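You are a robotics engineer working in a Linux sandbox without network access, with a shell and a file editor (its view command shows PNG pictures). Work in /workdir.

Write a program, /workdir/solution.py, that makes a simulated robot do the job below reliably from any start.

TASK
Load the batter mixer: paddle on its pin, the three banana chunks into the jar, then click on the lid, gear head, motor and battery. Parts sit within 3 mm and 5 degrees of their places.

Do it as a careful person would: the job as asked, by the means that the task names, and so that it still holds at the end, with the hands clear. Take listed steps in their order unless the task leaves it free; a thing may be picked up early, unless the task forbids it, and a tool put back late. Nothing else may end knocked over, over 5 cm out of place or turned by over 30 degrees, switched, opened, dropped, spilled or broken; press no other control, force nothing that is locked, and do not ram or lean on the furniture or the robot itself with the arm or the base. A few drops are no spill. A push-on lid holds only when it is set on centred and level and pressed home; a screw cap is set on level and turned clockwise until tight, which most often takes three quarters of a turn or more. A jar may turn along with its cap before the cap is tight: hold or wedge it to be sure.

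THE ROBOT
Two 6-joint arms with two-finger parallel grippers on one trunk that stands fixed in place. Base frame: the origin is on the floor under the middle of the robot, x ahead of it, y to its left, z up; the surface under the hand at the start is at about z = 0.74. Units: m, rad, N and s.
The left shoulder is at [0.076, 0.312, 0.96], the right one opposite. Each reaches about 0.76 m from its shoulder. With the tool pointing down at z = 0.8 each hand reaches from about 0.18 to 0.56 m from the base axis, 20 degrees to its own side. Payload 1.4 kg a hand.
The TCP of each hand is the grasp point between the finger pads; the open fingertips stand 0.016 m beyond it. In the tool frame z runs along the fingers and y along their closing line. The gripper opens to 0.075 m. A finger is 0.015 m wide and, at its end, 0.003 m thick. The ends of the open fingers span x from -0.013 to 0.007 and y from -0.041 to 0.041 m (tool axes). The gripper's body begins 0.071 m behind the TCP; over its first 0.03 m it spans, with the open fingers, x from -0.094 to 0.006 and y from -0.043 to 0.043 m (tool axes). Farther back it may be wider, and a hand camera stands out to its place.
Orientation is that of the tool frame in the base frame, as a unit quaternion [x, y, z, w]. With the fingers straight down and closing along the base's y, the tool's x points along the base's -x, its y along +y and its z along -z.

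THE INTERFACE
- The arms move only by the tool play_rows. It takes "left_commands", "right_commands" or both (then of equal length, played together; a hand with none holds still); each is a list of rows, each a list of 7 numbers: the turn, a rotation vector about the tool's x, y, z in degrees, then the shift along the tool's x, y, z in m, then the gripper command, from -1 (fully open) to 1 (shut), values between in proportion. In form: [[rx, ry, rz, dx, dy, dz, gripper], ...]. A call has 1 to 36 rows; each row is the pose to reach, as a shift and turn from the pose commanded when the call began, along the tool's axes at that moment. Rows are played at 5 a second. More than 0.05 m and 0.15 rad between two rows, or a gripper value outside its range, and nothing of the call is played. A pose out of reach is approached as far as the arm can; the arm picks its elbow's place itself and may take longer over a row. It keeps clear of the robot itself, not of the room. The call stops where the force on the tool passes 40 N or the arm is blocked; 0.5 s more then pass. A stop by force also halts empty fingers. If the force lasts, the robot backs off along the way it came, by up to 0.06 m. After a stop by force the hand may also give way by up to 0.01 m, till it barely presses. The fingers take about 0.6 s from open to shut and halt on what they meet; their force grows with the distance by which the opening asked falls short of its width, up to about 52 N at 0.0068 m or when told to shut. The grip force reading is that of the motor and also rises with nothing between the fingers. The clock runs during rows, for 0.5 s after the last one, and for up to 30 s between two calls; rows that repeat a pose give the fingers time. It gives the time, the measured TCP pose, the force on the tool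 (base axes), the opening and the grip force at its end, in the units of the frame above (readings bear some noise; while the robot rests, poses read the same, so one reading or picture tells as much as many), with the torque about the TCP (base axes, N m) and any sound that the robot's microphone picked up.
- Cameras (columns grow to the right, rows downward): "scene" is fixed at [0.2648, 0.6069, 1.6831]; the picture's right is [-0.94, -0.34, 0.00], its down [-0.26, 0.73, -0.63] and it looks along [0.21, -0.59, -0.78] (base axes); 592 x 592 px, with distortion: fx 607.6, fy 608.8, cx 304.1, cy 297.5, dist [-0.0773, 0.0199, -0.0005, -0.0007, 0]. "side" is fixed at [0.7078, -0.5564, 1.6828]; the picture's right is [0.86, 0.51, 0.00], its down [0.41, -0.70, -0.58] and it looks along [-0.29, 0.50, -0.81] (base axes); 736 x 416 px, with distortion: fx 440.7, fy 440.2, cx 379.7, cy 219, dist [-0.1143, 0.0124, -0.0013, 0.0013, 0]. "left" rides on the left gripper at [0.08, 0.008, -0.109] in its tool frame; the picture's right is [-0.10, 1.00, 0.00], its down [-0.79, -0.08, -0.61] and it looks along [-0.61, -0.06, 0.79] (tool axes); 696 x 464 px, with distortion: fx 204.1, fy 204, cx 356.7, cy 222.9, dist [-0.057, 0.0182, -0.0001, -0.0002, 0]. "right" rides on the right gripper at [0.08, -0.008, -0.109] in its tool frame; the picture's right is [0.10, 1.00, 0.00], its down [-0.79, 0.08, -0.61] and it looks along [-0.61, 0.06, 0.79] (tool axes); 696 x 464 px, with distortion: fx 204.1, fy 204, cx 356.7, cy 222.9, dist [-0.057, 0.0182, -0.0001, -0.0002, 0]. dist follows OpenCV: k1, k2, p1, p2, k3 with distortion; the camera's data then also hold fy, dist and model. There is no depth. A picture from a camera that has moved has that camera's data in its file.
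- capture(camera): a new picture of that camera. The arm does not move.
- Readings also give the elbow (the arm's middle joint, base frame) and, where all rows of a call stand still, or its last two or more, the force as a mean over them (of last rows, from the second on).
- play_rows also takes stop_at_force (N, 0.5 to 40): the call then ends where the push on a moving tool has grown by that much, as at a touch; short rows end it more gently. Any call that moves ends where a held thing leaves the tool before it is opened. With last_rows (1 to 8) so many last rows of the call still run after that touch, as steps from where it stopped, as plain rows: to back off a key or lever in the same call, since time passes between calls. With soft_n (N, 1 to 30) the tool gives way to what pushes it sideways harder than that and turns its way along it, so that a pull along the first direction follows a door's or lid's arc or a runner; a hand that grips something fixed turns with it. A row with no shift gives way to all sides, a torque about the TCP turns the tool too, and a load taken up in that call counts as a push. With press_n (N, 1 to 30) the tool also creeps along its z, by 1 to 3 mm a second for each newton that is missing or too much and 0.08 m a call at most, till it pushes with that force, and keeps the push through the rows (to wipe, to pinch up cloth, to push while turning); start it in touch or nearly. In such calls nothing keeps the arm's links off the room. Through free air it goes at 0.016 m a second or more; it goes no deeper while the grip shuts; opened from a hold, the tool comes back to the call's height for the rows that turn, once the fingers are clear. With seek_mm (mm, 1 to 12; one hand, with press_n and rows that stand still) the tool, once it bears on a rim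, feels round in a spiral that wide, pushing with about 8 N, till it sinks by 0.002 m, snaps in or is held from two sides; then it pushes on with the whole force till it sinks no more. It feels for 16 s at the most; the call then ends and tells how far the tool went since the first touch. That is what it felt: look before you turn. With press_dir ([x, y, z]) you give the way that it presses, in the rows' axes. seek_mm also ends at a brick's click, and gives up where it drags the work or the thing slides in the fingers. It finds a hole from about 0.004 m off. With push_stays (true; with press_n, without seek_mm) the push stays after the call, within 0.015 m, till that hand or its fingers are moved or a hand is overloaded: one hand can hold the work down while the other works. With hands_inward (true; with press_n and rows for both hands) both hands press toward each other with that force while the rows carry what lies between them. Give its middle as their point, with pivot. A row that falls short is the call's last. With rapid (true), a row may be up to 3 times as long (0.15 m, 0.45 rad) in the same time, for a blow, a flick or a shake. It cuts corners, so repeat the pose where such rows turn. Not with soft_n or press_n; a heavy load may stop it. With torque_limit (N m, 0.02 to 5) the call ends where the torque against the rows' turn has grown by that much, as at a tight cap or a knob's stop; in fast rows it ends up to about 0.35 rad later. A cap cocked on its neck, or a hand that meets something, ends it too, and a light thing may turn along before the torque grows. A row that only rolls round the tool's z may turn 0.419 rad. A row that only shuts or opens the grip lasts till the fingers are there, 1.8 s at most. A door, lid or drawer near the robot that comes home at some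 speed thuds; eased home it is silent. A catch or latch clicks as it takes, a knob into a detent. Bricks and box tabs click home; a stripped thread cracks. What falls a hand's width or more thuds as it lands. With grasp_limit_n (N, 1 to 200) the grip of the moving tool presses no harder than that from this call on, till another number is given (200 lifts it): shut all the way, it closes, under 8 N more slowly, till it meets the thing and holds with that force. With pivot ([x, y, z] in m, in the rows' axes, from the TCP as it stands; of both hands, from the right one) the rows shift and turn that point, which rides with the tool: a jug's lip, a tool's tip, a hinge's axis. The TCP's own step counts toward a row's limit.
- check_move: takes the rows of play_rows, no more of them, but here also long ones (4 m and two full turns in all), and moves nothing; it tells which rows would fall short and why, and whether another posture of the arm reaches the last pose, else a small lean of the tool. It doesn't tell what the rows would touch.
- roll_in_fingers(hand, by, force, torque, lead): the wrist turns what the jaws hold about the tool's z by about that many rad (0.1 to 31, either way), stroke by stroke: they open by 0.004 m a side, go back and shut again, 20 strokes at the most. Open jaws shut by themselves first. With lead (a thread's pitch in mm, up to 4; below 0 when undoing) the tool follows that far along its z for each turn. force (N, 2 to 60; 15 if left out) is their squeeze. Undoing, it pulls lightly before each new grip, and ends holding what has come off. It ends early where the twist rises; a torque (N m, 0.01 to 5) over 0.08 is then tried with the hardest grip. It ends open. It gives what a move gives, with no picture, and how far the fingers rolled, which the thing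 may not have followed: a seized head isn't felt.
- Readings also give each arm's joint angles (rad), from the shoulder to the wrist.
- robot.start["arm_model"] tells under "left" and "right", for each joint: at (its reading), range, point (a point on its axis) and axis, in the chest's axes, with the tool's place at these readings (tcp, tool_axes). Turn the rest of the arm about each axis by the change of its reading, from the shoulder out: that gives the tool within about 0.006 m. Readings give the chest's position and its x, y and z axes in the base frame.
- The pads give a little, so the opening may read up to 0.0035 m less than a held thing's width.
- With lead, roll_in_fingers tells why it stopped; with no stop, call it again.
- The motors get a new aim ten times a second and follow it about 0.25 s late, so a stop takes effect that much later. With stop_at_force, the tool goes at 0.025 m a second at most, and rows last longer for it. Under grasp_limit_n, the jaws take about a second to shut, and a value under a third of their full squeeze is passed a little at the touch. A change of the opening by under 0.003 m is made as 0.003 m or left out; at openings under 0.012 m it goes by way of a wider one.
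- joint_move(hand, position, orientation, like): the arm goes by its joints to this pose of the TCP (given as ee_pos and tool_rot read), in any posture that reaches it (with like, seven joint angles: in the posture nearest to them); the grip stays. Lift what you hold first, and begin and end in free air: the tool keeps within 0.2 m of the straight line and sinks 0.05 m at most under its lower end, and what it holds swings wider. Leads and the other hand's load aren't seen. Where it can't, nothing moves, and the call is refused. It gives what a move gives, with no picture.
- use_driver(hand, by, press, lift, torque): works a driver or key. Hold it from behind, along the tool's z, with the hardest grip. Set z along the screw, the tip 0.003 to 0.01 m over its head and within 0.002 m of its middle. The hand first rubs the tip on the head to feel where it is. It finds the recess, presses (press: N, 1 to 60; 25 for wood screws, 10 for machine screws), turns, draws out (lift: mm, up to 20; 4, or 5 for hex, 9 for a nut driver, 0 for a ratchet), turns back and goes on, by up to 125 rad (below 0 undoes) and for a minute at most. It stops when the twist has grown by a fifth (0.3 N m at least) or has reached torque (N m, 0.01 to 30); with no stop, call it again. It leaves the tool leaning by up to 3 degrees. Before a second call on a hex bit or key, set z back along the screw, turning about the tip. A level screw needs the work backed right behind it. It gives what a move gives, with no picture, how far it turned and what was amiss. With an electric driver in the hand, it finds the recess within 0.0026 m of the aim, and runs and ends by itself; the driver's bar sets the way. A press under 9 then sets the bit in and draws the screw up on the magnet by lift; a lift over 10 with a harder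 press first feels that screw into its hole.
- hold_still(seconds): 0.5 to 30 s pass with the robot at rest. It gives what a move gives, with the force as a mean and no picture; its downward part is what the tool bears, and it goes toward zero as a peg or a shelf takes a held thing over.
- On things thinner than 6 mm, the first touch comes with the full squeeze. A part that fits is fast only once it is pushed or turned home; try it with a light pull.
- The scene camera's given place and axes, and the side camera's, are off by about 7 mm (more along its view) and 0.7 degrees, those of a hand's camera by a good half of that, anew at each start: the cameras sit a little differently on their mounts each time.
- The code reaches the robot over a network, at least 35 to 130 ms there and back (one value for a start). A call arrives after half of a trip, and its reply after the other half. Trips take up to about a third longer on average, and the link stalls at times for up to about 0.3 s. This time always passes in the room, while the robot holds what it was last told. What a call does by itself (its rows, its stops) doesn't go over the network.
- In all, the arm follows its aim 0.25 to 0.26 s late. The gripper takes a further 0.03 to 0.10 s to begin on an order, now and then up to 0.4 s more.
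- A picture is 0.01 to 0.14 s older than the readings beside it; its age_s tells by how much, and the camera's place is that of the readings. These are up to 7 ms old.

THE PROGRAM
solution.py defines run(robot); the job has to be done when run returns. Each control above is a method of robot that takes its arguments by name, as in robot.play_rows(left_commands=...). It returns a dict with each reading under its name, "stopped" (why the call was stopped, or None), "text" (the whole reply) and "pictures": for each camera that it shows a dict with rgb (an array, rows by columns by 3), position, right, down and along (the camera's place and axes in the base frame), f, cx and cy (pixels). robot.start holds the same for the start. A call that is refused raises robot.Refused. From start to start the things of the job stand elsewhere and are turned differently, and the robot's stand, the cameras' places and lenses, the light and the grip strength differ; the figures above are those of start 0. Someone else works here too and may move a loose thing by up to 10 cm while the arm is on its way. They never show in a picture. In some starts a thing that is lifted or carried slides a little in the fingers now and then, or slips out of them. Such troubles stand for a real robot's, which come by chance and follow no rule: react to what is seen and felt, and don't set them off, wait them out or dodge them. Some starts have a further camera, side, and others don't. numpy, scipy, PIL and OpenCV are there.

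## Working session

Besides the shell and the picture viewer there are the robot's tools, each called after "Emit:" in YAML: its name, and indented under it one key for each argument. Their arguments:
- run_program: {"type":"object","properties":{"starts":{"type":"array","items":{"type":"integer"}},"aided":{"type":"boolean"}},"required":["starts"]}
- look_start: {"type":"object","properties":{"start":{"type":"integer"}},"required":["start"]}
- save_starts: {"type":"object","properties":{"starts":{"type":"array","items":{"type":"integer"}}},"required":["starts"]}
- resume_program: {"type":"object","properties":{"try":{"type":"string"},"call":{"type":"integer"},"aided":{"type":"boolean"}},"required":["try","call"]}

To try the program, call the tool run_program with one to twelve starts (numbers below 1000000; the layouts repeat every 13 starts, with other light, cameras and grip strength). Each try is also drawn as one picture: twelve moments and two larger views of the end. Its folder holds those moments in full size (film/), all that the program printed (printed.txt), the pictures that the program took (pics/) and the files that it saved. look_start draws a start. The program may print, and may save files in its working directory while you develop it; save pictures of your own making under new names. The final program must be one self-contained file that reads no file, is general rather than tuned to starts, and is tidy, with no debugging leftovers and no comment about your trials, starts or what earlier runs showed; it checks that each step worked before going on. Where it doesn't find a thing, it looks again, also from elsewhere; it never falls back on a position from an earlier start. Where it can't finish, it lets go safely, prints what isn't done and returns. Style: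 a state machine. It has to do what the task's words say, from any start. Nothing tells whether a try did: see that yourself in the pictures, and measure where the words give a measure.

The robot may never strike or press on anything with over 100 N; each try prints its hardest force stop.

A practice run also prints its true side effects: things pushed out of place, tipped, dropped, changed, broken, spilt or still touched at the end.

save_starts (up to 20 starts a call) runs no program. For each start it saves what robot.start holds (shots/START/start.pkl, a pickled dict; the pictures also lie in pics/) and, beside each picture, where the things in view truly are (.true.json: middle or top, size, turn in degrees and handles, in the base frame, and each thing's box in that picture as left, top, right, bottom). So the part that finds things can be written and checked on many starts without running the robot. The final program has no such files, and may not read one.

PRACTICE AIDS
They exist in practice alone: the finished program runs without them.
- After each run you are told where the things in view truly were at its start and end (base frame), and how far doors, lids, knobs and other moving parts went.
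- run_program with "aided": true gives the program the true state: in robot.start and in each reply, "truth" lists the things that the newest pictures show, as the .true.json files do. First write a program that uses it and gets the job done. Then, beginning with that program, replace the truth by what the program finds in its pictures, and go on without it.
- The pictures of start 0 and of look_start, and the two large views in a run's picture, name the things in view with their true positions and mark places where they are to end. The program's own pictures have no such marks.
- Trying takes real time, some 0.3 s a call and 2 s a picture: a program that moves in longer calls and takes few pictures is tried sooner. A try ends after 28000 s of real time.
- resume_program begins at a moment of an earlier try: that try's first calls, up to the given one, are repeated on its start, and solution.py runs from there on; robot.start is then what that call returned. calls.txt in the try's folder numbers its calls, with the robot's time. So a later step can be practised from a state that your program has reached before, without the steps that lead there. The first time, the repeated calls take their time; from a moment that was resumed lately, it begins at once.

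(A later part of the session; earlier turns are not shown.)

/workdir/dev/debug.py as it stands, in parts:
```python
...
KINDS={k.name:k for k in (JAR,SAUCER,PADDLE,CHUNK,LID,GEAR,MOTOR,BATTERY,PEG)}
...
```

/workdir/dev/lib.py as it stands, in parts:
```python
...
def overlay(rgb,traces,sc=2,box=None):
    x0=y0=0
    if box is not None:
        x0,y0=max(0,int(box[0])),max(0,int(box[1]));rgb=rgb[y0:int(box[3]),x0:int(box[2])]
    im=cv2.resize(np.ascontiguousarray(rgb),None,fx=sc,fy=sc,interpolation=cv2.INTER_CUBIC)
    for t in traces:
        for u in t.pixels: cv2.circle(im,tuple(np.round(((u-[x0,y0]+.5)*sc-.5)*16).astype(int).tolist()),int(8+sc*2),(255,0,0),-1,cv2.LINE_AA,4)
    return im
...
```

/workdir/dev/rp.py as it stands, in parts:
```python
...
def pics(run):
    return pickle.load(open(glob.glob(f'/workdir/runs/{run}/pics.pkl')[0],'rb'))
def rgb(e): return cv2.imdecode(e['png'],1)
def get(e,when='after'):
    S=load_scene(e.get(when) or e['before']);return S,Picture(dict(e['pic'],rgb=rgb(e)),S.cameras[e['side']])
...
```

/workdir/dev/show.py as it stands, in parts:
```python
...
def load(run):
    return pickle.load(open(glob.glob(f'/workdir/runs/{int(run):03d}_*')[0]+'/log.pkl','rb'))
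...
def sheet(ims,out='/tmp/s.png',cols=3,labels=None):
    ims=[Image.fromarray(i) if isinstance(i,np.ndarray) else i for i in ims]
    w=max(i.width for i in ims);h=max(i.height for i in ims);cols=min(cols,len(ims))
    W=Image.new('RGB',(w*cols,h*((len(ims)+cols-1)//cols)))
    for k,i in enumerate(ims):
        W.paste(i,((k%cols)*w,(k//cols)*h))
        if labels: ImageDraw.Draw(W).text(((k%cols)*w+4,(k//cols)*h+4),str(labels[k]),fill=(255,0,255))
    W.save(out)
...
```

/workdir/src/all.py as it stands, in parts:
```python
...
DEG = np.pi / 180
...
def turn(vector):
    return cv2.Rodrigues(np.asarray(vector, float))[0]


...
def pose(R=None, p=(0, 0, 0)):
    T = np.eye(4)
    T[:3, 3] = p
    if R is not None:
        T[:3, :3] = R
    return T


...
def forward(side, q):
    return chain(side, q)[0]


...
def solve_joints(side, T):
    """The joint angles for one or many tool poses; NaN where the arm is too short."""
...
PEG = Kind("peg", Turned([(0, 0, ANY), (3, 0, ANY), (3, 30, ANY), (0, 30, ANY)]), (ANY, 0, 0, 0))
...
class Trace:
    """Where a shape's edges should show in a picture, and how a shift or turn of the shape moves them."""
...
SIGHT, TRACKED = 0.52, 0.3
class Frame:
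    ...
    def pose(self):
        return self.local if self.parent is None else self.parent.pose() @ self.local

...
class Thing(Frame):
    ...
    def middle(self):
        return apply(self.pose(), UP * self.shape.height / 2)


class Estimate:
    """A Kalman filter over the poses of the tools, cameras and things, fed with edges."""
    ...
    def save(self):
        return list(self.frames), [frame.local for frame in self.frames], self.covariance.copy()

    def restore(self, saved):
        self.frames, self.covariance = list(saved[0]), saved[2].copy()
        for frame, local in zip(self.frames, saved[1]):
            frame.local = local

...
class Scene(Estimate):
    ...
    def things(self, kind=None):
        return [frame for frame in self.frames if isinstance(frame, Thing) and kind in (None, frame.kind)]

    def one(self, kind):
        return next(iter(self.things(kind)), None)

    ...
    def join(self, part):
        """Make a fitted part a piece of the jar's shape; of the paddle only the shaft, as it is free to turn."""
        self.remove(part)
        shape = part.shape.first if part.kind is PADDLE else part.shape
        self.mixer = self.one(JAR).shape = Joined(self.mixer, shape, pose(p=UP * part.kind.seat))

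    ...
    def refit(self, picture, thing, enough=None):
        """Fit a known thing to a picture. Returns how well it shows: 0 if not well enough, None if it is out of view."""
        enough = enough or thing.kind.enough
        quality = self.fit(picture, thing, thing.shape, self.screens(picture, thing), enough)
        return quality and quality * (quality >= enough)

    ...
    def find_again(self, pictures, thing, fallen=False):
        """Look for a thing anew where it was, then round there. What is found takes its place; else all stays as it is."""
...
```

View /tmp/s.png

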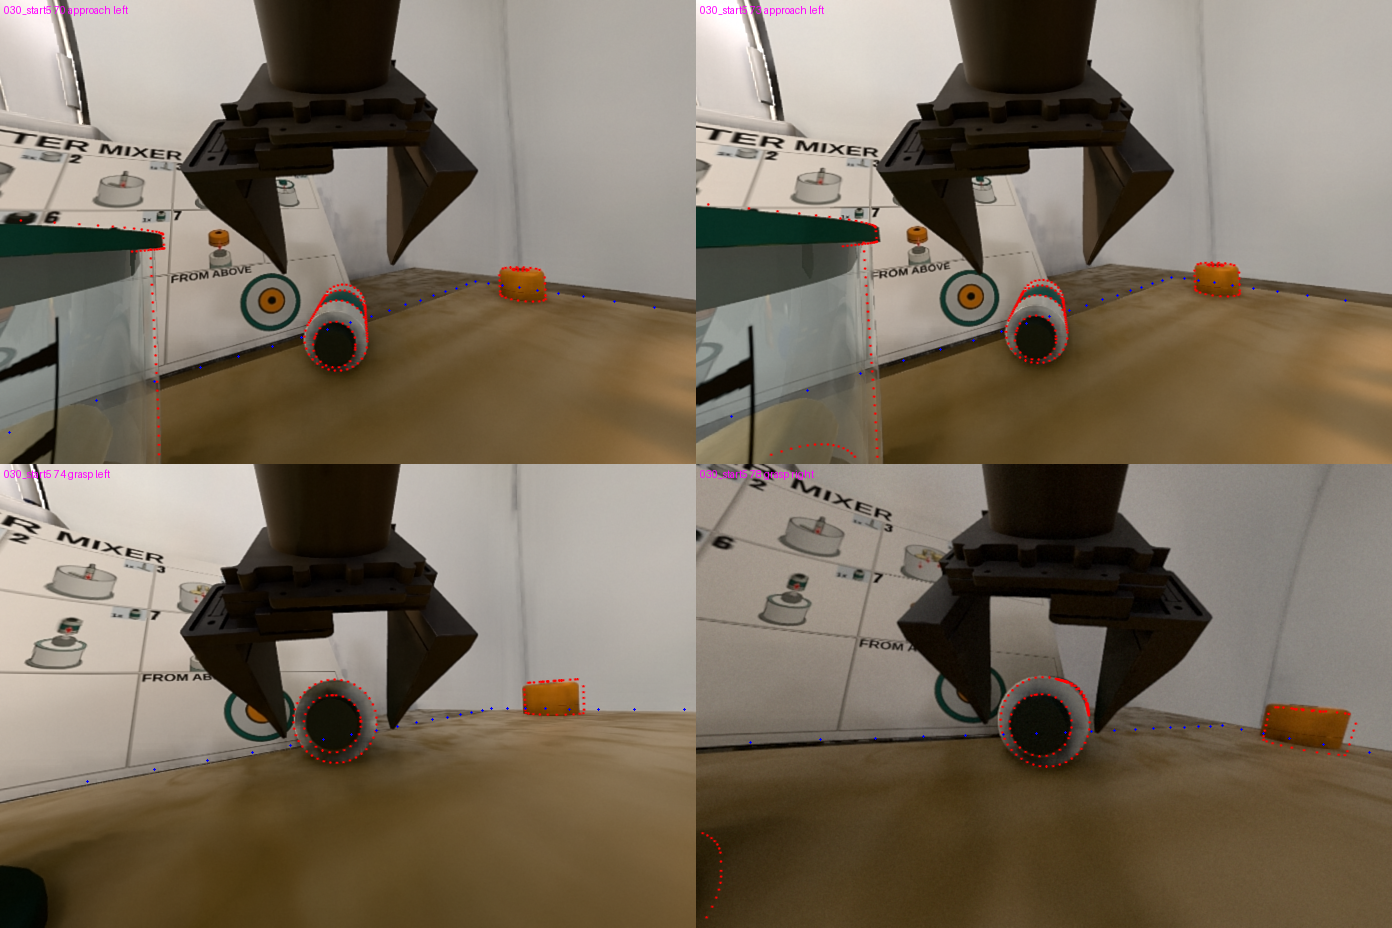

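```bash
cd /workdir/dev; cat > b5.py <<'E'
from lib import *
run=sys.argv[1];lo,hi=map(int,sys.argv[2:4])
C=pickle.load(open(f'/workdir/runs/{run}/calls.pkl','rb'))
np.set_printoptions(precision=2,suppress=True,linewidth=200,floatmode='fixed',sign=' ')
for a,c,nx in zip(C,C[1:],C[2:]):
    if lo<=c['n']<=hi and c['k'].get('left_commands') or lo<=c['n']<=hi and c['k'].get('right_commands'):
        s='left' if 'left_commands' in c['k'] else 'right'
        aim=nx['before'][s]
        if aim is None: continue
        print(c['n'],len(c['k'][s+'_commands']),'lead',(aim-a['q'][s])/DEG,'moved',(c['q'][s]-a['q'][s])/DEG,'lag',(aim-c['q'][s])/DEG,'w',c['weight'][s])
E
OMP_NUM_THREADS=1 python3 b5.py 030_start5 251 262;  OMP_NUM_THREADS=1 python3 b5.py 030_start5 282 308; OMP_NUM_THREADS=1 python3 b5.py 030_start4 242 283; grep -h "settle" /workdir/runs/030*/log.txt | awk '{print $2}' | sort -n | uniq -c
```

```text
251 16 lead [ -1.75  22.32 -28.44   7.64  -1.46  -0.70] moved [ -1.33  20.81 -27.17   6.35  -0.80  -0.11] lag [-0.42  1.52 -1.26  1.30 -0.65 -0.59] w 0
252 2 lead [-0.04  0.16  1.40 -1.32  0.53  0.05] moved [ 0.12  0.99  0.07  0.12  0.17  0.00] lag [-0.16 -0.83  1.34 -1.44  0.36  0.05] w 0
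253 2 lead [-0.04  0.16 -2.07  1.80  0.88  1.04] moved [-0.02 -1.19 -0.68  0.29  0.12  0.29] lag [-0.02  1.35 -1.38  1.52  0.76  0.76] w 0
254 2 lead [-0.04  0.16  2.19 -1.92  1.02  0.07] moved [ 0.03  1.30  0.68 -0.68  0.51 -0.11] lag [-0.07 -1.13  1.50 -1.24  0.51  0.19] w 0
255 2 lead [-0.04  0.16 -2.29  2.39 -0.01  1.01] moved [ 0.04 -1.43 -0.79  1.10 -0.09  0.34] lag [-0.08  1.60 -1.50  1.29  0.08  0.67] w 0
256 2 lead [-0.04  0.16  2.69 -2.42  0.65  0.07] moved [ 0.00  1.63  1.02 -1.57  0.22  0.00] lag [-0.04 -1.47  1.67 -0.85  0.43  0.06] w 0
257 2 lead [-0.04  0.16 -2.81  3.00  0.59  0.90] moved [-0.01 -1.51 -1.20  1.67  0.06  0.40] lag [-0.03  1.67 -1.61  1.33  0.53  0.50] w 0
258 2 lead [-0.04  0.16  2.78 -2.19 -0.02  0.04] moved [ 0.05  1.57  1.47 -1.78 -0.01 -0.11] lag [-0.08 -1.41  1.31 -0.41 -0.01  0.15] w 0
259 2 lead [-0.04  0.16 -3.17  3.18  0.65  0.04] moved [ 0.00 -1.03 -2.96  2.01  0.11  0.00] lag [-0.04  1.20 -0.21  1.18  0.54  0.03] w 0
260 2 lead [-0.04  0.16  2.95 -1.43  0.67  0.04] moved [-0.07  1.82  1.41 -1.01  0.10  0.12] lag [ 0.03 -1.66  1.54 -0.41  0.57 -0.08] w 0
261 2 lead [-0.04  0.16 -3.04  3.57 -0.02  0.04] moved [ 0.02 -1.31 -1.35  2.28  0.14 -0.01] lag [-0.06  1.47 -1.69  1.29 -0.16  0.04] w 0
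282 18 lead [ -2.27   0.87  21.34 -33.78   3.46 -13.62] moved [ -1.24   0.81  18.95 -32.56   2.42 -13.70] lag [-1.03  0.06  2.39 -1.22  1.04  0.08] w 0
283 2 lead [-1.20 -0.03  0.34  1.91  2.34  2.63] moved [-0.20 -0.07 -0.15  1.13  0.99  1.49] lag [-1.00  0.03  0.49  0.78  1.35  1.14] w 0
284 2 lead [-0.09 -0.03  0.34  1.45  2.08  2.12] moved [ 0.28  0.05 -0.12  0.33  0.68  0.75] lag [-0.37 -0.08  0.46  1.12  1.40  1.37] w 0
285 2 lead [-0.70 -0.03  0.34  1.66  0.29  1.72] moved [-0.09 -0.02 -0.09  0.71 -0.00  0.57] lag [-0.62 -0.02  0.43  0.95  0.29  1.15] w 0
286 2 lead [-0.84 -0.03  0.34  1.11  0.29  0.29] moved [-0.16 -0.02 -0.08  0.16 -0.00  0.00] lag [-0.68 -0.01  0.42  0.95  0.30  0.29] w 0
287 2 lead [-0.09 -0.03  0.34  1.12  1.36  1.25] moved [ 0.27  0.03 -0.30  0.61  0.11  0.12] lag [-0.36 -0.06  0.63  0.51  1.25  1.13] w 0
288 2 lead [-0.78 -0.03  0.34 -0.27 -0.72  0.29] moved [-0.15 -0.03  0.02 -0.08 -0.01  0.11] lag [-0.63 -0.00  0.32 -0.19 -0.71  0.18] w 0
289 2 lead [-0.87 -0.03  0.34  0.76 -1.00  0.29] moved [-0.13  0.05 -0.34  0.22 -0.56 -0.11] lag [-0.73 -0.09  0.68  0.54 -0.44  0.41] w 0
290 2 lead [-0.89 -0.03  0.34  0.89  0.31  0.29] moved [-0.07 -0.04 -0.06  0.19 -0.00 -0.00] lag [-0.83  0.01  0.40  0.71  0.32  0.29] w 0
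291 2 lead [-0.97 -0.03  0.34  0.97  0.31  0.29] moved [-0.01  0.03 -0.70  0.71  0.00  0.11] lag [-0.96 -0.06  1.04  0.26  0.31  0.18] w 0
292 2 lead [-0.09 -0.03  2.18 -2.13  1.43  0.29] moved [ 0.31  0.02 -0.09 -0.43  0.27  0.01] lag [-0.40 -0.05  2.26 -1.70  1.16  0.28] w 0
293 2 lead [-0.71 -0.03  3.22 -2.31  0.32  0.29] moved [-0.17  0.02  0.77 -1.20  0.14 -0.01] lag [-0.55 -0.05  2.45 -1.11  0.17  0.30] w 0
294 2 lead [-0.76 -0.03  0.52  1.36 -0.64  0.29] moved [-0.08 -0.04  0.05  0.14 -0.00 -0.12] lag [-0.68  0.01  0.47  1.22 -0.64  0.41] w 0
296 4 lead [-1.48 -1.73  3.45 -2.20 -2.19 -1.43] moved [-0.50 -0.01  1.32 -1.42 -1.85 -1.31] lag [-0.99 -1.72  2.13 -0.78 -0.34 -0.12] w 0
297 2 lead [-1.23 -0.03 -1.34  2.08  1.69  2.37] moved [-0.09 -0.00 -1.88  1.21  0.63  1.43] lag [-1.14 -0.03  0.54  0.87  1.07  0.94] w 0
298 2 lead [-0.09 -0.03  2.29  1.40  2.06  1.71] moved [ 0.31  0.03  0.15  0.59  0.57  0.46] lag [-0.40 -0.06  2.14  0.81  1.49  1.25] w 0
299 2 lead [-0.91 -0.03  0.63  1.99 -0.77  1.56] moved [-0.23 -0.02 -0.45  1.69 -0.16  0.52] lag [-0.68 -0.01  1.08  0.30 -0.62  1.05] w 0
300 2 lead [-0.91 -0.03  2.33 -1.94  0.37  0.28] moved [-0.05  0.06 -0.05 -0.48  0.09 -0.00] lag [-0.86 -0.09  2.39 -1.46  0.27  0.28] w 0
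301 2 lead [-0.12 -0.03  3.30 -2.05  1.79  0.28] moved [ 0.33  0.02  0.87 -0.81  0.78 -0.00] lag [-0.45 -0.05  2.44 -1.23  1.02  0.28] w 0
302 2 lead [-0.92 -0.03  0.74  0.93 -1.04  0.28] moved [-0.26 -0.05  0.10  0.25 -0.47  0.00] lag [-0.67  0.01  0.64  0.69 -0.56  0.28] w 0
303 2 lead [-0.13 -0.03  0.74  0.90  1.75  1.48] moved [ 0.26  0.04 -0.08  0.18  0.71  0.17] lag [-0.39 -0.07  0.83  0.72  1.04  1.31] w 0
304 2 lead [-0.95 -0.03  0.74  0.86 -1.22  0.28] moved [-0.28 -0.02  0.08 -0.02 -0.71 -0.05] lag [-0.67 -0.02  0.67  0.87 -0.51  0.33] w 0
305 2 lead [-0.15 -0.03  0.74  0.99  1.65  1.36] moved [ 0.22  0.03 -0.19  0.64  0.40  0.17] lag [-0.36 -0.07  0.93  0.35  1.25  1.19] w 0
306 2 lead [-0.93 -0.03  0.74 -1.31 -1.02  0.28] moved [-0.26  0.00 -0.01 -0.81 -0.41 -0.11] lag [-0.67 -0.03  0.75 -0.50 -0.61  0.39] w 0
307 2 lead [-0.15 -0.03  0.74  0.85  1.57  1.34] moved [ 0.28  0.01 -0.00  0.05  0.69  0.23] lag [-0.43 -0.04  0.74  0.79  0.88  1.11] w 0
308 2 lead [-0.95 -0.03  0.74  1.14 -1.22 -0.78] moved [-0.26 -0.04 -0.01 -0.00 -0.49 -0.41] lag [-0.69  0.00  0.76  1.14 -0.74 -0.37] w 0
242 10 lead [ 2.72 11.30 -4.93 -8.79  1.18  2.36] moved [ 1.99 11.81 -7.67 -6.19  1.09  2.12] lag [ 0.73 -0.51  2.74 -2.61  0.09  0.24] w 0
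243 2 lead [-0.14 -0.93  3.93  0.85 -1.89 -1.62] moved [-0.31 -0.06  0.15  1.27 -0.51 -0.92] lag [ 0.17 -0.87  3.78 -0.42 -1.37 -0.70] w 0
244 2 lead [ 0.80 -0.93  4.92 -2.18 -1.53 -0.04] moved [ 0.23  0.02  0.42  0.02 -0.42 -0.05] lag [ 0.56 -0.95  4.50 -2.20 -1.11  0.01] w 0
245 2 lead [-0.15 -0.93  5.37 -2.93 -1.49 -1.17] moved [-0.27 -0.06  1.30 -0.45 -0.07 -0.63] lag [ 0.12 -0.87  4.07 -2.48 -1.42 -0.54] w 0
246 2 lead [ 0.81 -0.93  0.97 -2.95  0.46 -0.03] moved [ 0.27  0.10 -1.92 -0.45  0.19 -0.01] lag [ 0.54 -1.03  2.88 -2.50  0.27 -0.02] w 0
247 2 lead [-0.16 -0.93  4.12 -0.84 -1.52 -0.03] moved [-0.26 -0.06  0.19  0.02 -0.18  0.00] lag [ 0.10 -0.87  3.92 -0.86 -1.34 -0.03] w 0
248 2 lead [ 0.78 -0.93  5.07 -1.95  0.43 -0.03] moved [ 0.31  0.02  0.03  0.08  0.42 -0.00] lag [ 0.47 -0.95  5.03 -2.04  0.01 -0.03] w 0
249 2 lead [-0.17 -0.93  6.15 -2.19 -1.51 -0.03] moved [-0.32 -0.03  1.13 -0.00 -0.37  0.01] lag [ 0.15 -0.90  5.02 -2.19 -1.14 -0.03] w 0
250 2 lead [ 0.82 -0.93  1.02  0.69  0.56  0.72] moved [ 0.31  0.10 -2.10  1.61  0.34  0.11] lag [ 0.51 -1.03  3.12 -0.92  0.22  0.60] w 0
251 2 lead [-0.18 -0.93  4.81 -3.01 -1.52 -0.03] moved [-0.34 -0.04  0.14 -0.48 -0.33 -0.01] lag [ 0.16 -0.89  4.67 -2.53 -1.19 -0.02] w 0
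252 2 lead [ 0.77 -0.93  6.28 -3.40  0.29 -0.03] moved [ 0.26 -0.06  1.83 -0.91  0.12 -0.00] lag [ 0.51 -0.87  4.45 -2.48  0.17 -0.03] w 0
253 2 lead [-0.18 -0.93  4.94 -2.85 -1.59 -0.86] moved [-0.25  0.02  0.71 -0.39 -0.18 -0.23] lag [ 0.07 -0.95  4.23 -2.46 -1.41 -0.64] w 0
254 2 lead [ 0.74 -0.93  1.07 -2.62  0.29 -0.04] moved [ 0.31  0.03 -0.47 -0.76  0.16  0.12] lag [ 0.43 -0.96  1.54 -1.85  0.12 -0.16] w 0
256 4 lead [ 0.77 -2.56  3.41  0.67  1.28  1.82] moved [ 0.07 -0.07  0.03  1.55  1.22  1.42] lag [ 0.70 -2.49  3.38 -0.88  0.06  0.40] w 0
257 2 lead [-0.20 -0.93  1.07 -1.99 -2.00 -1.68] moved [-0.29  0.08 -0.88 -0.09 -0.52 -0.91] lag [ 0.09 -1.01  1.96 -1.90 -1.49 -0.76] w 0
258 2 lead [ 0.76 -0.93  1.07  1.00 -0.54 -1.06] moved [ 0.27  0.05 -1.12  1.37 -0.04 -0.41] lag [ 0.48 -0.98  2.19 -0.37 -0.49 -0.65] w 0
259 2 lead [-0.20 -0.93  3.19 -2.41 -1.78 -1.14] moved [-0.28  0.05 -0.31  0.41 -0.41 -0.63] lag [ 0.08 -0.98  3.50 -2.81 -1.37 -0.51] w 0
260 2 lead [ 0.71 -0.93  4.58 -3.52 -0.55 -0.05] moved [ 0.26 -0.12  0.82 -1.53  0.01  0.00] lag [ 0.45 -0.81  3.77 -1.99 -0.56 -0.05] w 0
261 2 lead [-0.21 -0.93  4.51  0.37 -1.56 -0.05] moved [-0.25  0.00  0.92  0.40 -0.01  0.00] lag [ 0.04 -0.93  3.59 -0.03 -1.55 -0.05] w 0
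262 2 lead [ 0.71 -0.93  1.10 -0.96  0.32  0.84] moved [ 0.25  0.07 -1.38  0.42  0.07  0.23] lag [ 0.45 -1.00  2.48 -1.38  0.25  0.62] w 0
263 2 lead [-0.21 -0.93  3.45 -2.13 -1.60 -0.03] moved [-0.25 -0.03  0.11 -0.28 -0.07  0.00] lag [ 0.04 -0.90  3.34 -1.86 -1.53 -0.03] w 0
264 2 lead [ 0.69 -0.93  4.23 -2.01 -0.55 -0.03] moved [ 0.22  0.03  0.17 -0.13 -0.01  0.00] lag [ 0.47 -0.96  4.05 -1.88 -0.54 -0.03] w 0
265 2 lead [-0.21 -0.93  4.83 -0.91 -1.65 -0.87] moved [-0.28 -0.06  1.79 -0.01 -0.32 -0.12] lag [ 0.07 -0.87  3.04 -0.90 -1.34 -0.75] w 0
266 2 lead [ 0.73 -0.93 -0.76 -1.82  0.52  0.79] moved [ 0.32  0.15 -3.42 -0.05  0.39  0.52] lag [ 0.42 -1.08  2.66 -1.77  0.12  0.27] w 0
267 2 lead [-0.22 -0.93  4.43  0.32 -1.59 -1.10] moved [-0.29 -0.04  0.12  1.23 -0.18 -0.63] lag [ 0.07 -0.89  4.31 -0.91 -1.42 -0.47] w 0
268 2 lead [ 0.69 -0.93  6.01 -2.48  0.27 -0.05] moved [ 0.27 -0.05  2.01 -0.37  0.01  0.11] lag [ 0.42 -0.88  4.01 -2.11  0.25 -0.16] w 0
270 5 lead [ 0.69 -2.59  4.69 -4.45  1.07  2.11] moved [ 0.04 -0.10  0.93 -2.65  0.78  1.73] lag [ 0.65 -2.49  3.76 -1.80  0.28  0.38] w 0
271 2 lead [-0.22 -0.93  1.16  1.22 -1.93 -1.72] moved [-0.32  0.13 -0.42  1.26 -0.49 -1.10] lag [ 0.10 -1.06  1.58 -0.04 -1.44 -0.62] w 0
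272 2 lead [ 0.70 -0.93  1.16  0.61 -0.59 -0.06] moved [ 0.30  0.04 -1.11  1.10 -0.12 -0.11] lag [ 0.40 -0.98  2.27 -0.49 -0.47  0.05] w 0
273 2 lead [-0.23 -0.93  3.09 -2.01 -1.64 -1.09] moved [-0.31 -0.04 -0.09  0.04 -0.46 -0.63] lag [ 0.08 -0.89  3.18 -2.05 -1.18 -0.46] w 0
274 2 lead [ 0.69 -0.93  4.08 -2.43  0.46 -0.04] moved [ 0.24  0.01 -0.00 -0.13  0.04  0.00] lag [ 0.45 -0.94  4.09 -2.30  0.42 -0.05] w 0
275 2 lead [-0.23 -0.93  5.04 -2.63 -1.53 -0.81] moved [-0.24 -0.05  0.99 -0.59 -0.15 -0.01] lag [ 0.02 -0.88  4.05 -2.04 -1.39 -0.80] w 0
276 2 lead [ 0.75 -0.93  1.16  0.52  0.73  0.74] moved [ 0.34  0.07 -1.51  1.08  0.50  0.35] lag [ 0.41 -1.00  2.67 -0.57  0.23  0.39] w 0
277 2 lead [-0.23 -0.93  3.93 -2.31 -1.50 -0.82] moved [-0.29  0.05 -0.00  0.09 -0.11 -0.00] lag [ 0.06 -0.98  3.93 -2.40 -1.40 -0.81] w 0
278 2 lead [ 0.65 -0.93  5.07 -2.98 -0.55 -0.05] moved [ 0.24 -0.08  0.63 -0.65 -0.03  0.01] lag [ 0.41 -0.85  4.44 -2.33 -0.52 -0.06] w 0
279 2 lead [-0.23 -0.93  5.33 -2.61 -1.56 -0.93] moved [-0.22  0.03  0.90 -0.49  0.01 -0.11] lag [-0.01 -0.96  4.43 -2.12 -1.57 -0.82] w 0
280 2 lead [ 0.67 -0.93  1.16  0.45  0.36 -0.05] moved [ 0.22  0.09 -1.80  1.18 -0.01  0.00] lag [ 0.45 -1.02  2.97 -0.74  0.37 -0.05] w 0
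281 2 lead [-0.23 -0.93  4.30 -2.38 -1.60 -0.96] moved [-0.25 -0.03 -0.18  0.02 -0.26 -0.40] lag [ 0.02 -0.90  4.47 -2.39 -1.33 -0.56] w 0
282 2 lead [ 0.66 -0.93  5.93 -3.00  0.42 -0.06] moved [ 0.30 -0.03  1.48 -0.57  0.29 -0.12] lag [ 0.37 -0.90  4.45 -2.43  0.13  0.06] w 0
     34 0
     35 1
     25 2
     36 3
     24 4
     16 5
     10 6
      3 7
      2 8
      2 9
      1 10
     49 12
```

```bash
cd /workdir/dev; cat > b6.py <<'E'
from lib import *
np.set_printoptions(precision=2,suppress=True,linewidth=200,floatmode='fixed',sign=' ')
for run in sys.argv[2:]:
  C=pickle.load(open(f'/workdir/runs/{run}/calls.pkl','rb'))
  s=sys.argv[1]
  for a,c,nx in zip(C,C[1:],C[2:]):
    if c['k'].get(s+'_commands') and len(c['k'][s+'_commands'])>5:
        aim=nx['before'][s]
        if aim is None: continue
        rows=c['k'][s+'_commands'];T0=forward(s,c['before'][s] if c['before'][s] is not None else a['q'][s])
        qs=np.array([solve_joints(s,T0@pose(turn(np.array(r[:3])*DEG),r[3:6])) for r in rows]);d=(qs[-1]-qs[max(-len(qs),-6)])/DEG
        print(c['n'],c['state'][:6].ljust(6),len(rows),'q',(aim/DEG).round().astype(int),'lag',' '.join(f"{l:6.2f}{'+' if x>1 else '-' if x<-1 else ' '}" for l,x in zip((aim-c['q'][s])/DEG,d)),'w',c['weight'][s])
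    elif c['k'].get('hand')==s: print(c['n'],'joint_move')
E
OMP_NUM_THREADS=1 python3 b6.py right 030_start4 | head -60
```

```text
3 joint_move
4 survey 10 q [  0  -8 117  38  90   0] lag  -0.56-  -1.01-   1.01+  -1.29-  -0.73   -0.63- w 0.0
22 align  13 q [ 19  28 111 -18  92   7] lag   0.36+   1.24+  -1.24-  -1.17-   0.61    0.42+ w 0.0
53 releas 13 q [ -1  -8 117  40  90   1] lag  -0.56-  -1.01-   0.87+   0.80+  -0.72   -0.68- w 0.0
140 align  12 q [ 19  23 108  -9  92   7] lag   0.47+  -0.22+   0.68-  -1.54-   0.06    0.55+ w 0.0
166 releas 11 q [ -1  -8 117  40  90   1] lag  -0.74-  -1.92-   1.52+   1.46+  -1.37   -1.10- w 0.0
169 approa 13 q [-16   6 147 -17  87  -3] lag  -1.13-  -0.26+   1.86+  -0.91-  -1.61-  -1.05- w 0.0
172 approa 7 q [ -6  18 142 -35  94   3] lag   0.32+  -0.03+   0.52-  -1.39-  -0.06+   0.51+ w 0.0
174 grasp  11 q [ -8  36 132 -44  92   2] lag  -0.72    0.48+   0.44-  -1.40-  -1.81   -0.95  w 0.0
187 grasp  7 q [ -7  27 132 -35  94   3] lag  -0.08   -2.57-   0.42   -0.30+  -0.07   -0.01  w 0.6
189 carry  29 q [ 31  36  83   6  91   0] lag   0.57   -0.20+   0.78   -0.41   -0.89   -0.16  w 0.6
207 aim    7 q [31 37 91 -4 89  1] lag   0.55   -0.45    2.60+  -2.79-   0.14    0.85  w 0.6
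226 press  6 q [29 42 91  3 85 -2] lag  -0.04    2.32    2.55    3.97+   0.28    0.12  w 0.6
227 press  6 q [29 44 92  8 86 -2] lag  -0.06    4.23    4.19    8.55+   0.48    0.10  w 0.6
228 press  6 q [29 45 93 11 86 -2] lag  -0.05    5.33    5.38   10.64    0.61    0.15  w 0.6
229 press  7 q [29 40 89 -2 85 -2] lag   0.01   -0.07-   1.63-  -1.31-   0.16    0.18  w 0
231 releas 8 q [27 24 98  5 83 -3] lag  -0.19   -3.01-   2.70+   0.79+  -1.20   -0.34  w 0
235 releas 13 q [ -1  -9 118  40  90   1] lag  -1.10-  -1.58-   1.05+   1.62+   0.03+  -0.29+ w 0
237 approa 12 q [  2  43  89   7  55 -33] lag   0.44    0.10+   0.94-  -1.55-  -1.42-  -0.86- w 0
240 approa 11 q [  8  54  60  39  68 -35] lag   0.46   -0.04+   1.20-  -0.01+   0.04   -0.63  w 0
242 grasp  10 q [ 10  66  54  30  69 -32] lag   0.73   -0.51+   2.74-  -2.61-   0.09    0.24  w 0
285 grasp  7 q [  9  61  48  40  68 -35] lag   0.15   -4.96-   2.21-  -2.07+  -0.43    0.00  w 1.5
287 stage  36 q [ 40   8 145 -11  95   7] lag   3.29+   7.36+  -7.03-  -4.84-   2.55+   4.31+ w 1.5
290 stage  12 q [ 39  20 140 -18  96   7] lag   4.02   20.75+ -13.22- -11.03-   3.21    5.15+ w 1.5
293 stage  6 q [ 40  19 123 -16 100  12] lag   2.06-  17.04- -14.15-  -8.73    3.67    3.83  w 1.5
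294 stage  7 q [ 41  31 142 -21  96   7] lag   3.65   24.08+ -10.98+  -9.22-   1.61-   3.39- w 1.5
297 stage  6 q [ 39  19 128 -18  96   7] lag   2.68-  19.41-  -9.21-  -9.77-   2.04-   1.89- w 1.5
298 stage  6 q [ 41  33 141 -23  97   8] lag   3.98+  24.27+ -11.51+  -9.22-   2.86+   3.59  w 1.5
301 stage  6 q [ 38  18 127 -16  98   8] lag   2.62-  19.26-  -8.57- -10.15    3.23+   1.62- w 1.5
302 stage  6 q [ 41  32 141 -22  99   7] lag   4.27+  23.83+ -11.86+  -7.50-   2.98    3.35  w 1.5
303 stage  8 q [ 37  14 151 -20  96   5] lag   5.36   27.76+  -6.82  -18.82-   3.50    4.36  w 1.5
306 stage  16 q [ 33 -38 150  29  94   2] lag  12.48    2.80-  -7.66-   8.14+   8.69    9.49  w 0
308 approa 17 q [ 31  37  86  83  92   3] lag   4.67+   3.39+  -6.66-   7.28+  -0.79+   5.93+ w 0
311 approa 6 q [ 32  51  82  79  90   4] lag   4.25+   2.59+  -5.34-   6.08+  -1.99-   5.36+ w 0
313 approa 16 q [  0  -8 117  37  90   4] lag   6.46-  -2.81-  -2.12+   5.44-   5.55    6.34  w 0
538 recove 15 q [  1  -4 114  42  93   2] lag   9.08+   1.88+  -8.48-  12.22+  11.91+  10.08+ w 0
542 approa 11 q [  1  -4 114  42  93   2] lag   9.19+   1.74+  -8.41-  11.90+  11.86+  10.08+ w 0
576 recove 6 q [  1  -8 114  42  93   2] lag  10.15+   0.62-  -8.74-  12.19+  12.97+   9.95+ w 0
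580 approa 6 q [  1  -4 113  42  93   2] lag   9.17+   1.05+  -8.38-  11.80+  11.93+  10.05+ w 0
```

```bash
cd /workdir/dev; cat > b7.py <<'E'
from lib import *
for run in sys.argv[1:]:
  C=pickle.load(open(f'/workdir/runs/{run}/calls.pkl','rb'))
  print(run,[(c['n'],c['state'],c['k'].get('hand') or c['r']['stopped'][:90]) for c in C if (c['r'].get('stopped') or c['k'].get('hand')) and c['n']<300])
E
OMP_NUM_THREADS=1 python3 b7.py 030_start{2,3,4,5,6,7}; OMP_NUM_THREADS=1 python3 b6.py right 030_start{2,3,5,6,7} | grep -E 'q \[ +-?[01] +-[789] 11[678]|joint_move';  OMP_NUM_THREADS=1 python3 b6.py left 030_start{2,4} | grep -E 'q \[ +-?[01] +-[789] 11[678]|joint_move'
```

```text
030_start2 [(1, 'survey', 'left'), (3, 'survey', 'right'), (79, 'grasp', 'stopped in row 1 (left hand): the held thing left the tool; the commanded pose is now the '), (80, 'grasp', 'left'), (133, 'grasp', 'stopped in row 1 (left hand): the held thing left the tool; the commanded pose is now the '), (134, 'grasp', 'left')]
030_start3 [(1, 'survey', 'left'), (3, 'survey', 'right'), (96, 'grasp', 'stopped in row 1 (left hand): the held thing left the tool; the commanded pose is now the '), (97, 'grasp', 'left'), (130, 'grasp', 'stopped in row 1 (left hand): the held thing left the tool; the commanded pose is now the '), (131, 'grasp', 'left')]
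030_start4 [(1, 'survey', 'left'), (3, 'survey', 'right'), (62, 'grasp', 'stopped in row 1 (left hand): the held thing left the tool; the commanded pose is now the '), (63, 'grasp', 'left'), (87, 'grasp', 'stopped in row 1 (left hand): the held thing left the tool; the commanded pose is now the '), (88, 'grasp', 'left')]
030_start5 [(1, 'survey', 'left'), (3, 'survey', 'right'), (262, 'grasp', 'stopped in row 2 (left hand): the arm was blocked (hand on something outside); the command'), (263, 'recover', 'left'), (273, 'grasp', 'stopped in row 7 (left hand): the force on the tool passed its limit at 40 N (the readings'), (274, 'recover', 'left')]
030_start6 [(1, 'survey', 'left'), (3, 'survey', 'right'), (97, 'grasp', 'stopped in row 1 (left hand): the held thing left the tool; the commanded pose is now the '), (98, 'grasp', 'left'), (119, 'grasp', 'stopped in row 1 (left hand): the held thing left the tool; the commanded pose is now the '), (120, 'grasp', 'left'), (122, 'grasp', 'stopped in row 5 (left hand): the held thing left the tool; the commanded pose is now the '), (123, 'grasp', 'left'), (126, 'drop', 'stopped in row 21 (left hand): the held thing left the tool; the commanded pose is now the'), (127, 'drop', 'left')]
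030_start7 [(1, 'survey', 'left'), (3, 'survey', 'right'), (182, 'grasp', 'stopped in row 1 (left hand): the held thing left the tool; the commanded pose is now the '), (183, 'grasp', 'left')]
3 joint_move
4 survey 11 q [  0  -8 117  38  90   0] lag   0.35+  -1.23-   1.12+  -1.20-  -0.34    0.56+ w 0.0
67 releas 11 q [  0  -8 117  39  91  -2] lag  -0.57-  -1.01-   0.76+   1.13+  -0.67   -0.46  w 0
314 approa 23 q [ -1  -9 118  39  90  -1] lag  -1.20-  -1.83-   1.05+   2.34+  -1.29   -1.17  w 0
387 releas 10 q [  0  -9 118  40  91  -2] lag  -1.11-  -1.78-   1.16+   2.33+  -1.30   -1.17- w 0
3 joint_move
4 survey 10 q [  0  -8 117  38  90   0] lag   0.44+  -1.16-   1.22+  -1.22-  -0.56    0.85+ w 0.0
52 releas 14 q [  1  -9 117  38  92  -1] lag  -0.28-  -0.78-   0.38+   1.42+  -0.45-  -0.60- w 0.0
358 releas 16 q [  1  -9 118  38  92  -1] lag  -0.34-  -1.15-   0.50+   1.92+  -0.04   -0.50  w 0
3 joint_move
4 survey 10 q [  0  -8 117  38  90   0] lag   0.58+  -1.18-   0.97+  -1.00-  -0.37    0.74+ w 0.0
333 approa 19 q [ -1  -7 117  37  91  -1] lag  -0.09+  -1.97-   1.21+  -0.04-   1.11+  -0.23- w 0
3 joint_move
4 survey 10 q [  0  -8 117  38  90   0] lag  -0.54-  -1.06-   1.22+  -1.26-   0.15   -0.74- w 0.0
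70 releas 13 q [ -1  -7 117  41  91   5] lag  -0.39-  -0.96-   0.84    0.88+  -0.54-  -0.57- w 0.0
3 joint_move
4 survey 10 q [  0  -8 117  38  90   0] lag   0.63+  -1.25-   1.38+  -1.39-  -0.23    0.96+ w 0.0
508 releas 12 q [  1  -9 118  37  90   3] lag  -0.33-  -1.27-   0.36+   2.32+   0.42+  -0.92  w 0
2 survey 10 q [  0  -8 117  38  90   0] lag   0.48+  -0.93-   1.13+  -1.37-  -0.24    0.45+ w 0.0
66 releas 14 q [  0  -8 118  37  90   0] lag  -0.57-  -0.75-   0.37+   1.10+   0.27   -0.31- w 0.0
80 joint_move
134 joint_move
150 approa 17 q [  0  -9 118  38  91   1] lag  -0.27-  -0.85-   0.71+   1.07+   0.57    0.57  w 0
218 releas 14 q [  0  -9 118  38  91   0] lag  -0.64-  -1.18-   1.05+   0.78+   0.23   -0.66- w 0
289 releas 13 q [  0  -9 118  38  91   1] lag  -0.65-  -1.14-   0.63+   1.27+   0.49+   0.31+ w 0
310 approa 23 q [  1  -7 118  37  89   0] lag  -0.59-   0.70+   0.93+  -1.13-  -0.63-   0.01+ w 0
388 releas 16 q [  0  -8 116  38  90   0] lag  -0.71-  -1.20-   1.22+   0.44+   0.36    0.33  w 0
453 releas 14 q [  0  -8 116  38  91   1] lag  -0.55-  -1.12-   0.78+   0.96+   0.66+   0.37+ w 0
2 survey 10 q [  0  -8 117  38  90   0] lag  -0.13-  -0.96-   0.82+  -1.20-  -0.66   -0.56- w 0.0
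54 releas 14 q [ -1  -8 117  39  87   3] lag  -0.81-  -0.97-   0.82+   0.92+  -0.91   -0.72  w 0
63 joint_move
88 joint_move
167 releas 13 q [ -1  -9 118  38  87   3] lag  -0.33-  -1.02-   0.70+   1.07+  -0.48    0.44  w 0
234 releas 11 q [ -1  -8 117  39  87   3] lag  -0.53-  -1.34-   1.53+   0.55+  -0.76   -0.58- w 0
396 recove 7 q [ -1  -9 118  39  86   4] lag  -7.28- -14.04-   7.22+   7.33+  -4.52-   4.42+ w 0
398 recove 7 q [ -1  -9 118  40  86   4] lag  -7.58- -14.18-   7.35+   7.15+  -4.83-   4.18+ w 0
423 joint_move
485 recove 33 q [  0  -9 117  36  87   6] lag  -0.19-  -0.04-   0.02   -0.57-  -1.41-   0.69+ w 0
```

```bash
cd /workdir/dev; OMP_NUM_THREADS=1 SC=2 BOX="(180,60,530,300)" python3 rp.py 030_start4:0,1,65,66,69,70; head -40 ../runs/030_start4/log.txt | cut -c1-150
```

```text
== survey paddle #0 t=0 real=0
  pic0 #5 left 
  pic1 #6 right 
     find jar 0.74 e[ 1.9 -1.6  0.5] tl0/0
     jar ok 0.73 e[-0.6  1.3  0.5] tl0/0 
     jar ok 0.74 e[-0.6  1.3  0.5] tl0/0 
     find saucer 0.64 e[-2.3  3.7 -0.1] tl0/0
     board [0.511, 0.006] -0.1 [([0.518, 0.002, 0.762], -90.0)]
     find lid 0.80 e[0.2 2.2 0.1] tl0/0
     find motor 0.69 e[-0.5  3.2 -0.2] tl90/90
     find battery 0.86 e[ 2.8  4.4 -1.6] tl0/0
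     find gear head 0.84 e[ 3.6  3.  -0.4] tl0/0
     find paddle 0.80 e[ 0.5  3.9 -0.5] tl0/0
     find banana chunk 0.77 e[-1.6  4.6 -0.8] tl1/0
     find banana chunk 0.67 e[-2.7  4.9 -0.9] tl1/0
     find banana chunk 0.69 e[-1.7  4.3 -1. ] tl0/0
== choose paddle #6 t=7 real=18
== approach paddle #6 t=7 real=18
     pick left c0.0 th45 sk0 h60 staged=False q[ 12.   24.1 127.4 -16.7  88.3  -2. ]
  pic2 #9 left 
     jar ok 0.63 e[-0.4  3.8  0.1] tl0/0 
     find paddle 0.72 e[-3.3  5.2  0.2] tl0/0
     pick left c0.0 th45 sk-0 h60 staged=False q[ 11.8  23.5 128.3 -17.   88.2  -1.8]
== grasp paddle #9 t=18 real=30
     settle 3 calls [-0.1 -0.9 -1.7] lag [ 0.1 -0.1 -0.1 -0.2 -0.7 -0. ]
  pic3 #14 left 
     paddle ok 0.72 e[-2.8  5.4  0.1] tl0/0 
  pic4 #17 left 
     hold q0.70 slid 2.4mm 0.3deg w15.0 
== carry paddle #17 t=28 real=45
== align paddle #18 t=34 real=55
  pic5 #19 left TRUE d[ 0. -2.] foot116 tilt1 jar[0.566, -0.007, 0.804]
  pic6 #20 right TRUE d[ 0. -2.] foot116 tilt1 jar[0.566, -0.007, 0.804]
     hold q0.55 slid 0.2mm 0.5deg w15.0 off [-1.36 -0.68 91.68] tilt 0.5
     jar ok 0.58 e[0.3 3.5 0.2] tl0/0 
     jar ok 0.71 e[0.8 3.8 0.2] tl0/0 
     settle 1 calls [ 0.2 -0.8 -1.1] lag [ 0.1 -0.   0.6 -1.   0.6  0.9]
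== aim paddle #23 t=40 real=66
     settle 3 calls [-0.3  0.5  1.6] lag [-0.  -0.1 -0.1 -0.6 -0.   0.6]
  pic7 #28 left TRUE d[ 0. -2.] foot68 tilt2 jar[0.566, -0.007, 0.804]
```

View /tmp/s.png

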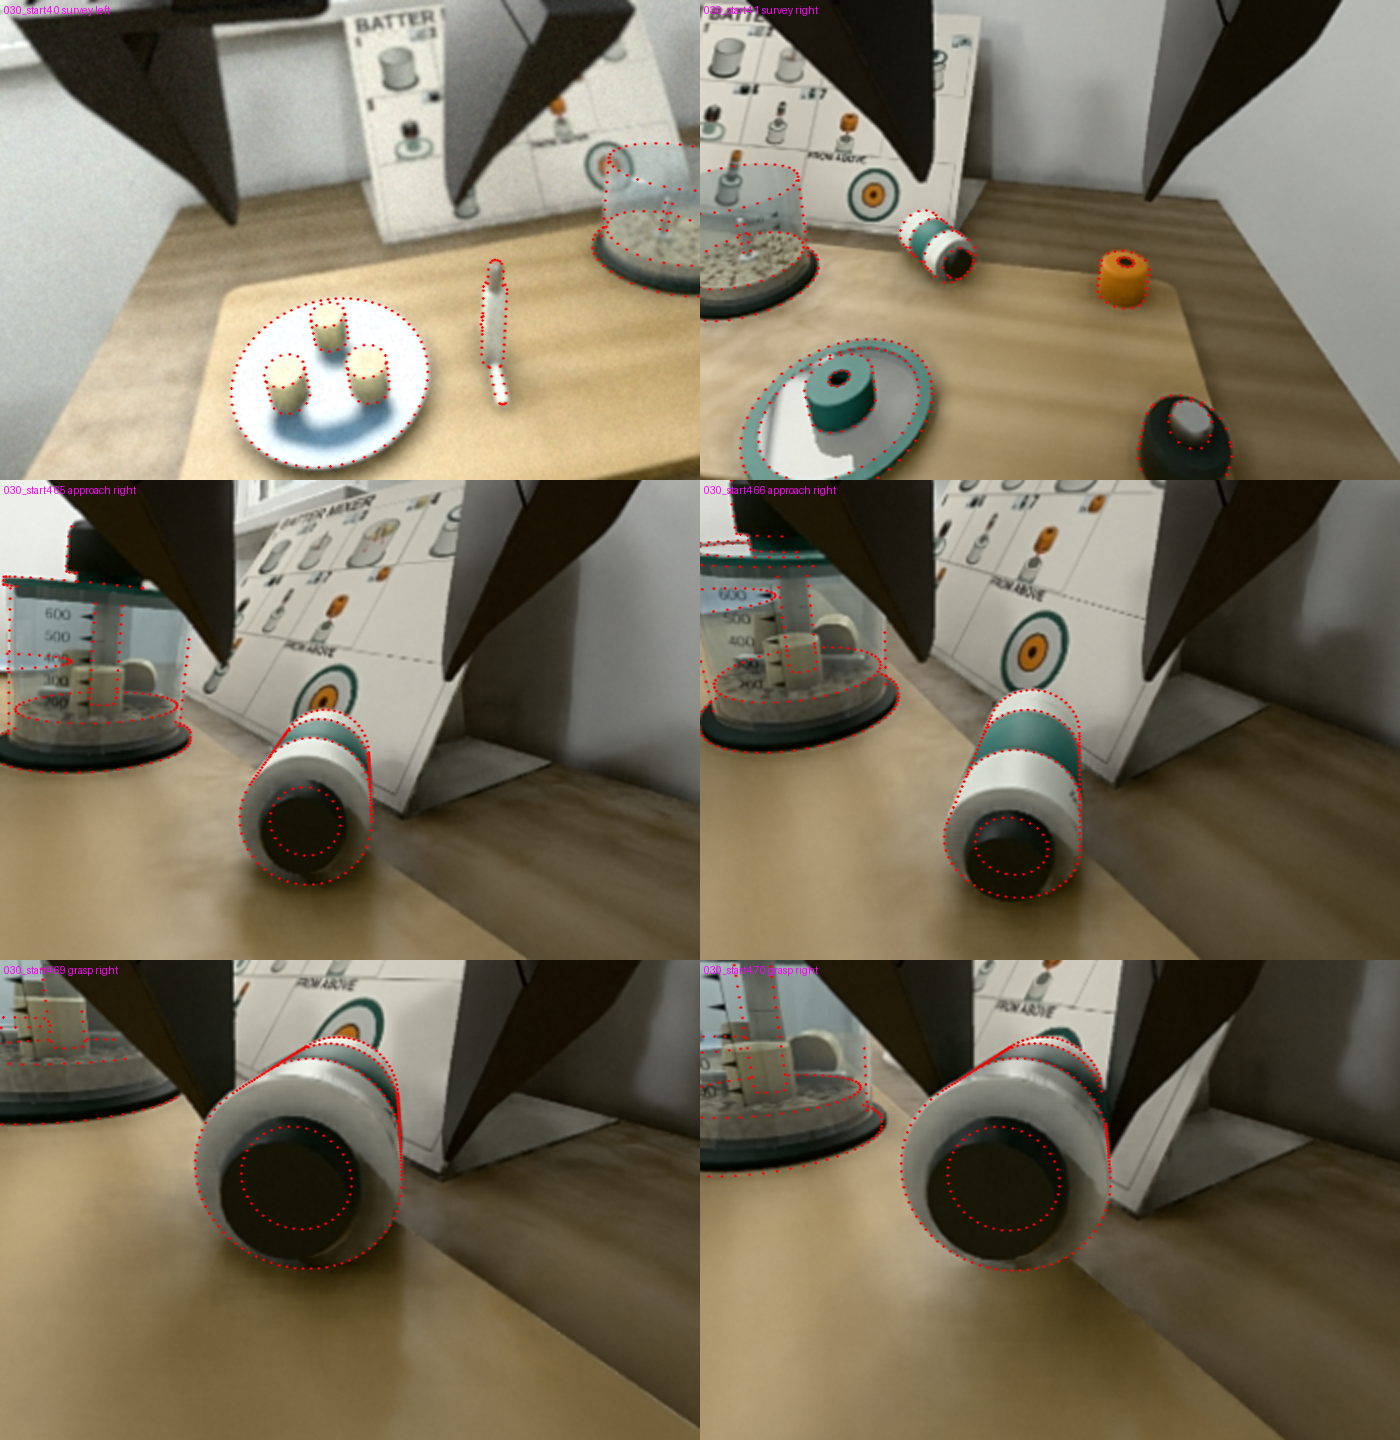

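```bash
cd /workdir/dev; cat > f1.py <<'E'
from rp import *
run,i=sys.argv[1].split(':');e=pics(run)[int(i)];S,p=get(e,'before');kind=KINDS[sys.argv[2]]
t=S.one(kind);eye=p.frame.pose()[:3,3]
for th in S.things():
    if th is not t and th.parent is None and th.kind is not PEG and np.linalg.norm(th.middle()-eye)<SIGHT: print(th.kind.name,S.refit(p,th))
ims=[];lab=[]
f=Estimate.fit
def fit(self,picture,frame,shape,screens=(),enough=.5):
    T=frame.pose();sv=self.save();r=f(self,picture,frame,shape,screens,.01);tr=Trace(picture,shape,frame.pose(),screens)
    print('from',T[:3,2],T[:3,3]*1000,'->',frame.pose()[:3,2],frame.middle()*1000,r,len(tr.pixels))
    if len(ims)<6:
        c=tr.pixels.mean(axis=0) if len(tr.pixels) else (300,200);ims.append(overlay(rgb(e),[tr],4,(c[0]-55,c[1]-55,c[0]+55,c[1]+55)));lab.append(str(r))
    if not r or r<enough: self.restore(sv)
    return r
Estimate.fit=fit
r=S.find_again([p],t);print(r.pose()[:3,2]);sheet(ims,labels=lab)
E
OMP_NUM_THREADS=1 python3 f1.py 030_start4:65 motor
```

```text
jar 0.7004266084962671
battery None
from [-0.7 -0.7 -0. ] [ 651.4 -141.3  777.7] -> [-0.7 -0.8  0. ] [ 623.4 -175.6  777.6] 0.722381620278967 187
from [0.6 0.8 0. ] [ 610.6 -191.4  763.4] -> [0.6 0.8 0. ] [ 636.2 -160.1  775. ] 0.45925439796287953 244
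from [0.8 0.6 0. ] [ 601.1 -186.6  763.4] -> [0.8 0.6 0. ] [ 636.2 -158.5  774.4] 0.39635760433304923 242
[-0.7 -0.8  0. ]
```

View /tmp/s.png

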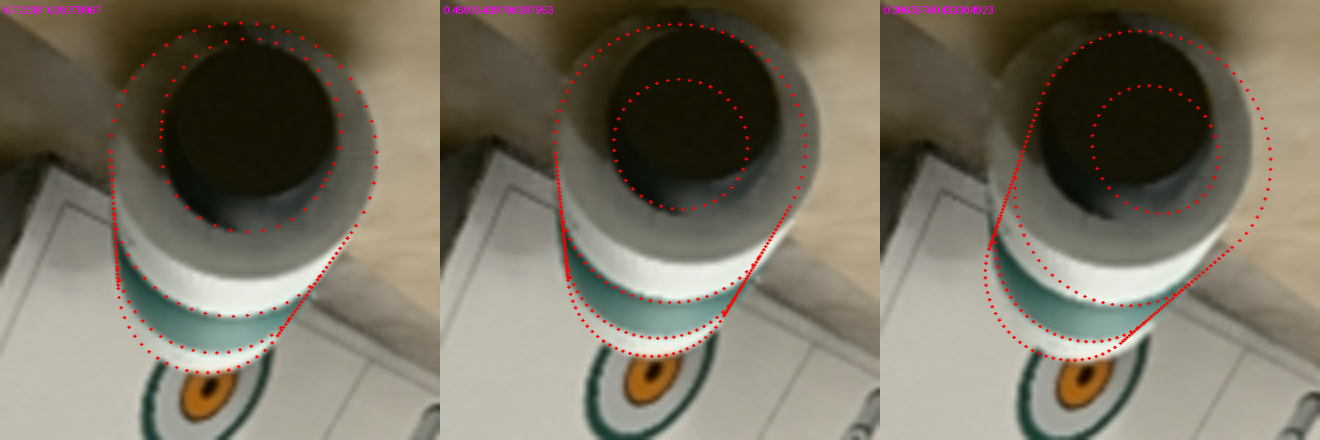

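```bash
cd /workdir/dev; sed -i 's/screens,.01)/screens,.301)/' f1.py; OMP_NUM_THREADS=1 python3 f1.py 030_start4:65 motor;  OMP_NUM_THREADS=1 python3 f1.py 030_start4:66 motor; grep -h "find motor" ../runs/030*/log.txt | awk '{print $3}' | tr '\n' ' '
```

```text
jar 0.7004266084962671
battery None
from [-0.7 -0.7 -0. ] [ 651.4 -141.3  777.7] -> [-0.7 -0.7  0. ] [ 624.7 -174.1  777. ] 0.5761526742742504 185
from [0.6 0.8 0. ] [ 610.6 -191.4  763.4] -> [0.7 0.7 0. ] [ 631.4 -166.1  776.7] 0.5038945656592152 256
from [0.8 0.6 0. ] [ 601.1 -186.6  763.4] -> [0.7 0.7 0. ] [ 631.3 -166.4  776.7] 0.49823153246812185 256
[0.7 0.7 0. ]
jar 0.6776215751068284
battery None
from [0.7 0.7 0. ] [ 602.6 -198.8  763.4] -> [0.7 0.7 0. ] [ 631.4 -166.2  775.3] 0.4811972300743516 261
[0.7 0.7 0. ]
0.63 0.67 None 0.73 0.75 0.80 0.89 0.69 0.50 0.48 0.46 None 0.73 0.66 0.57 None None 0.51 None None None 0.67 0.46 0.65 0.76 0.69 0.73 None None 0.70 0.67 0.66 0.74 0.76 0.64 0.55 0.55 0.54 0.51 0.57 0.55 0.57 0.57 0.79 0.84 0.52 
```

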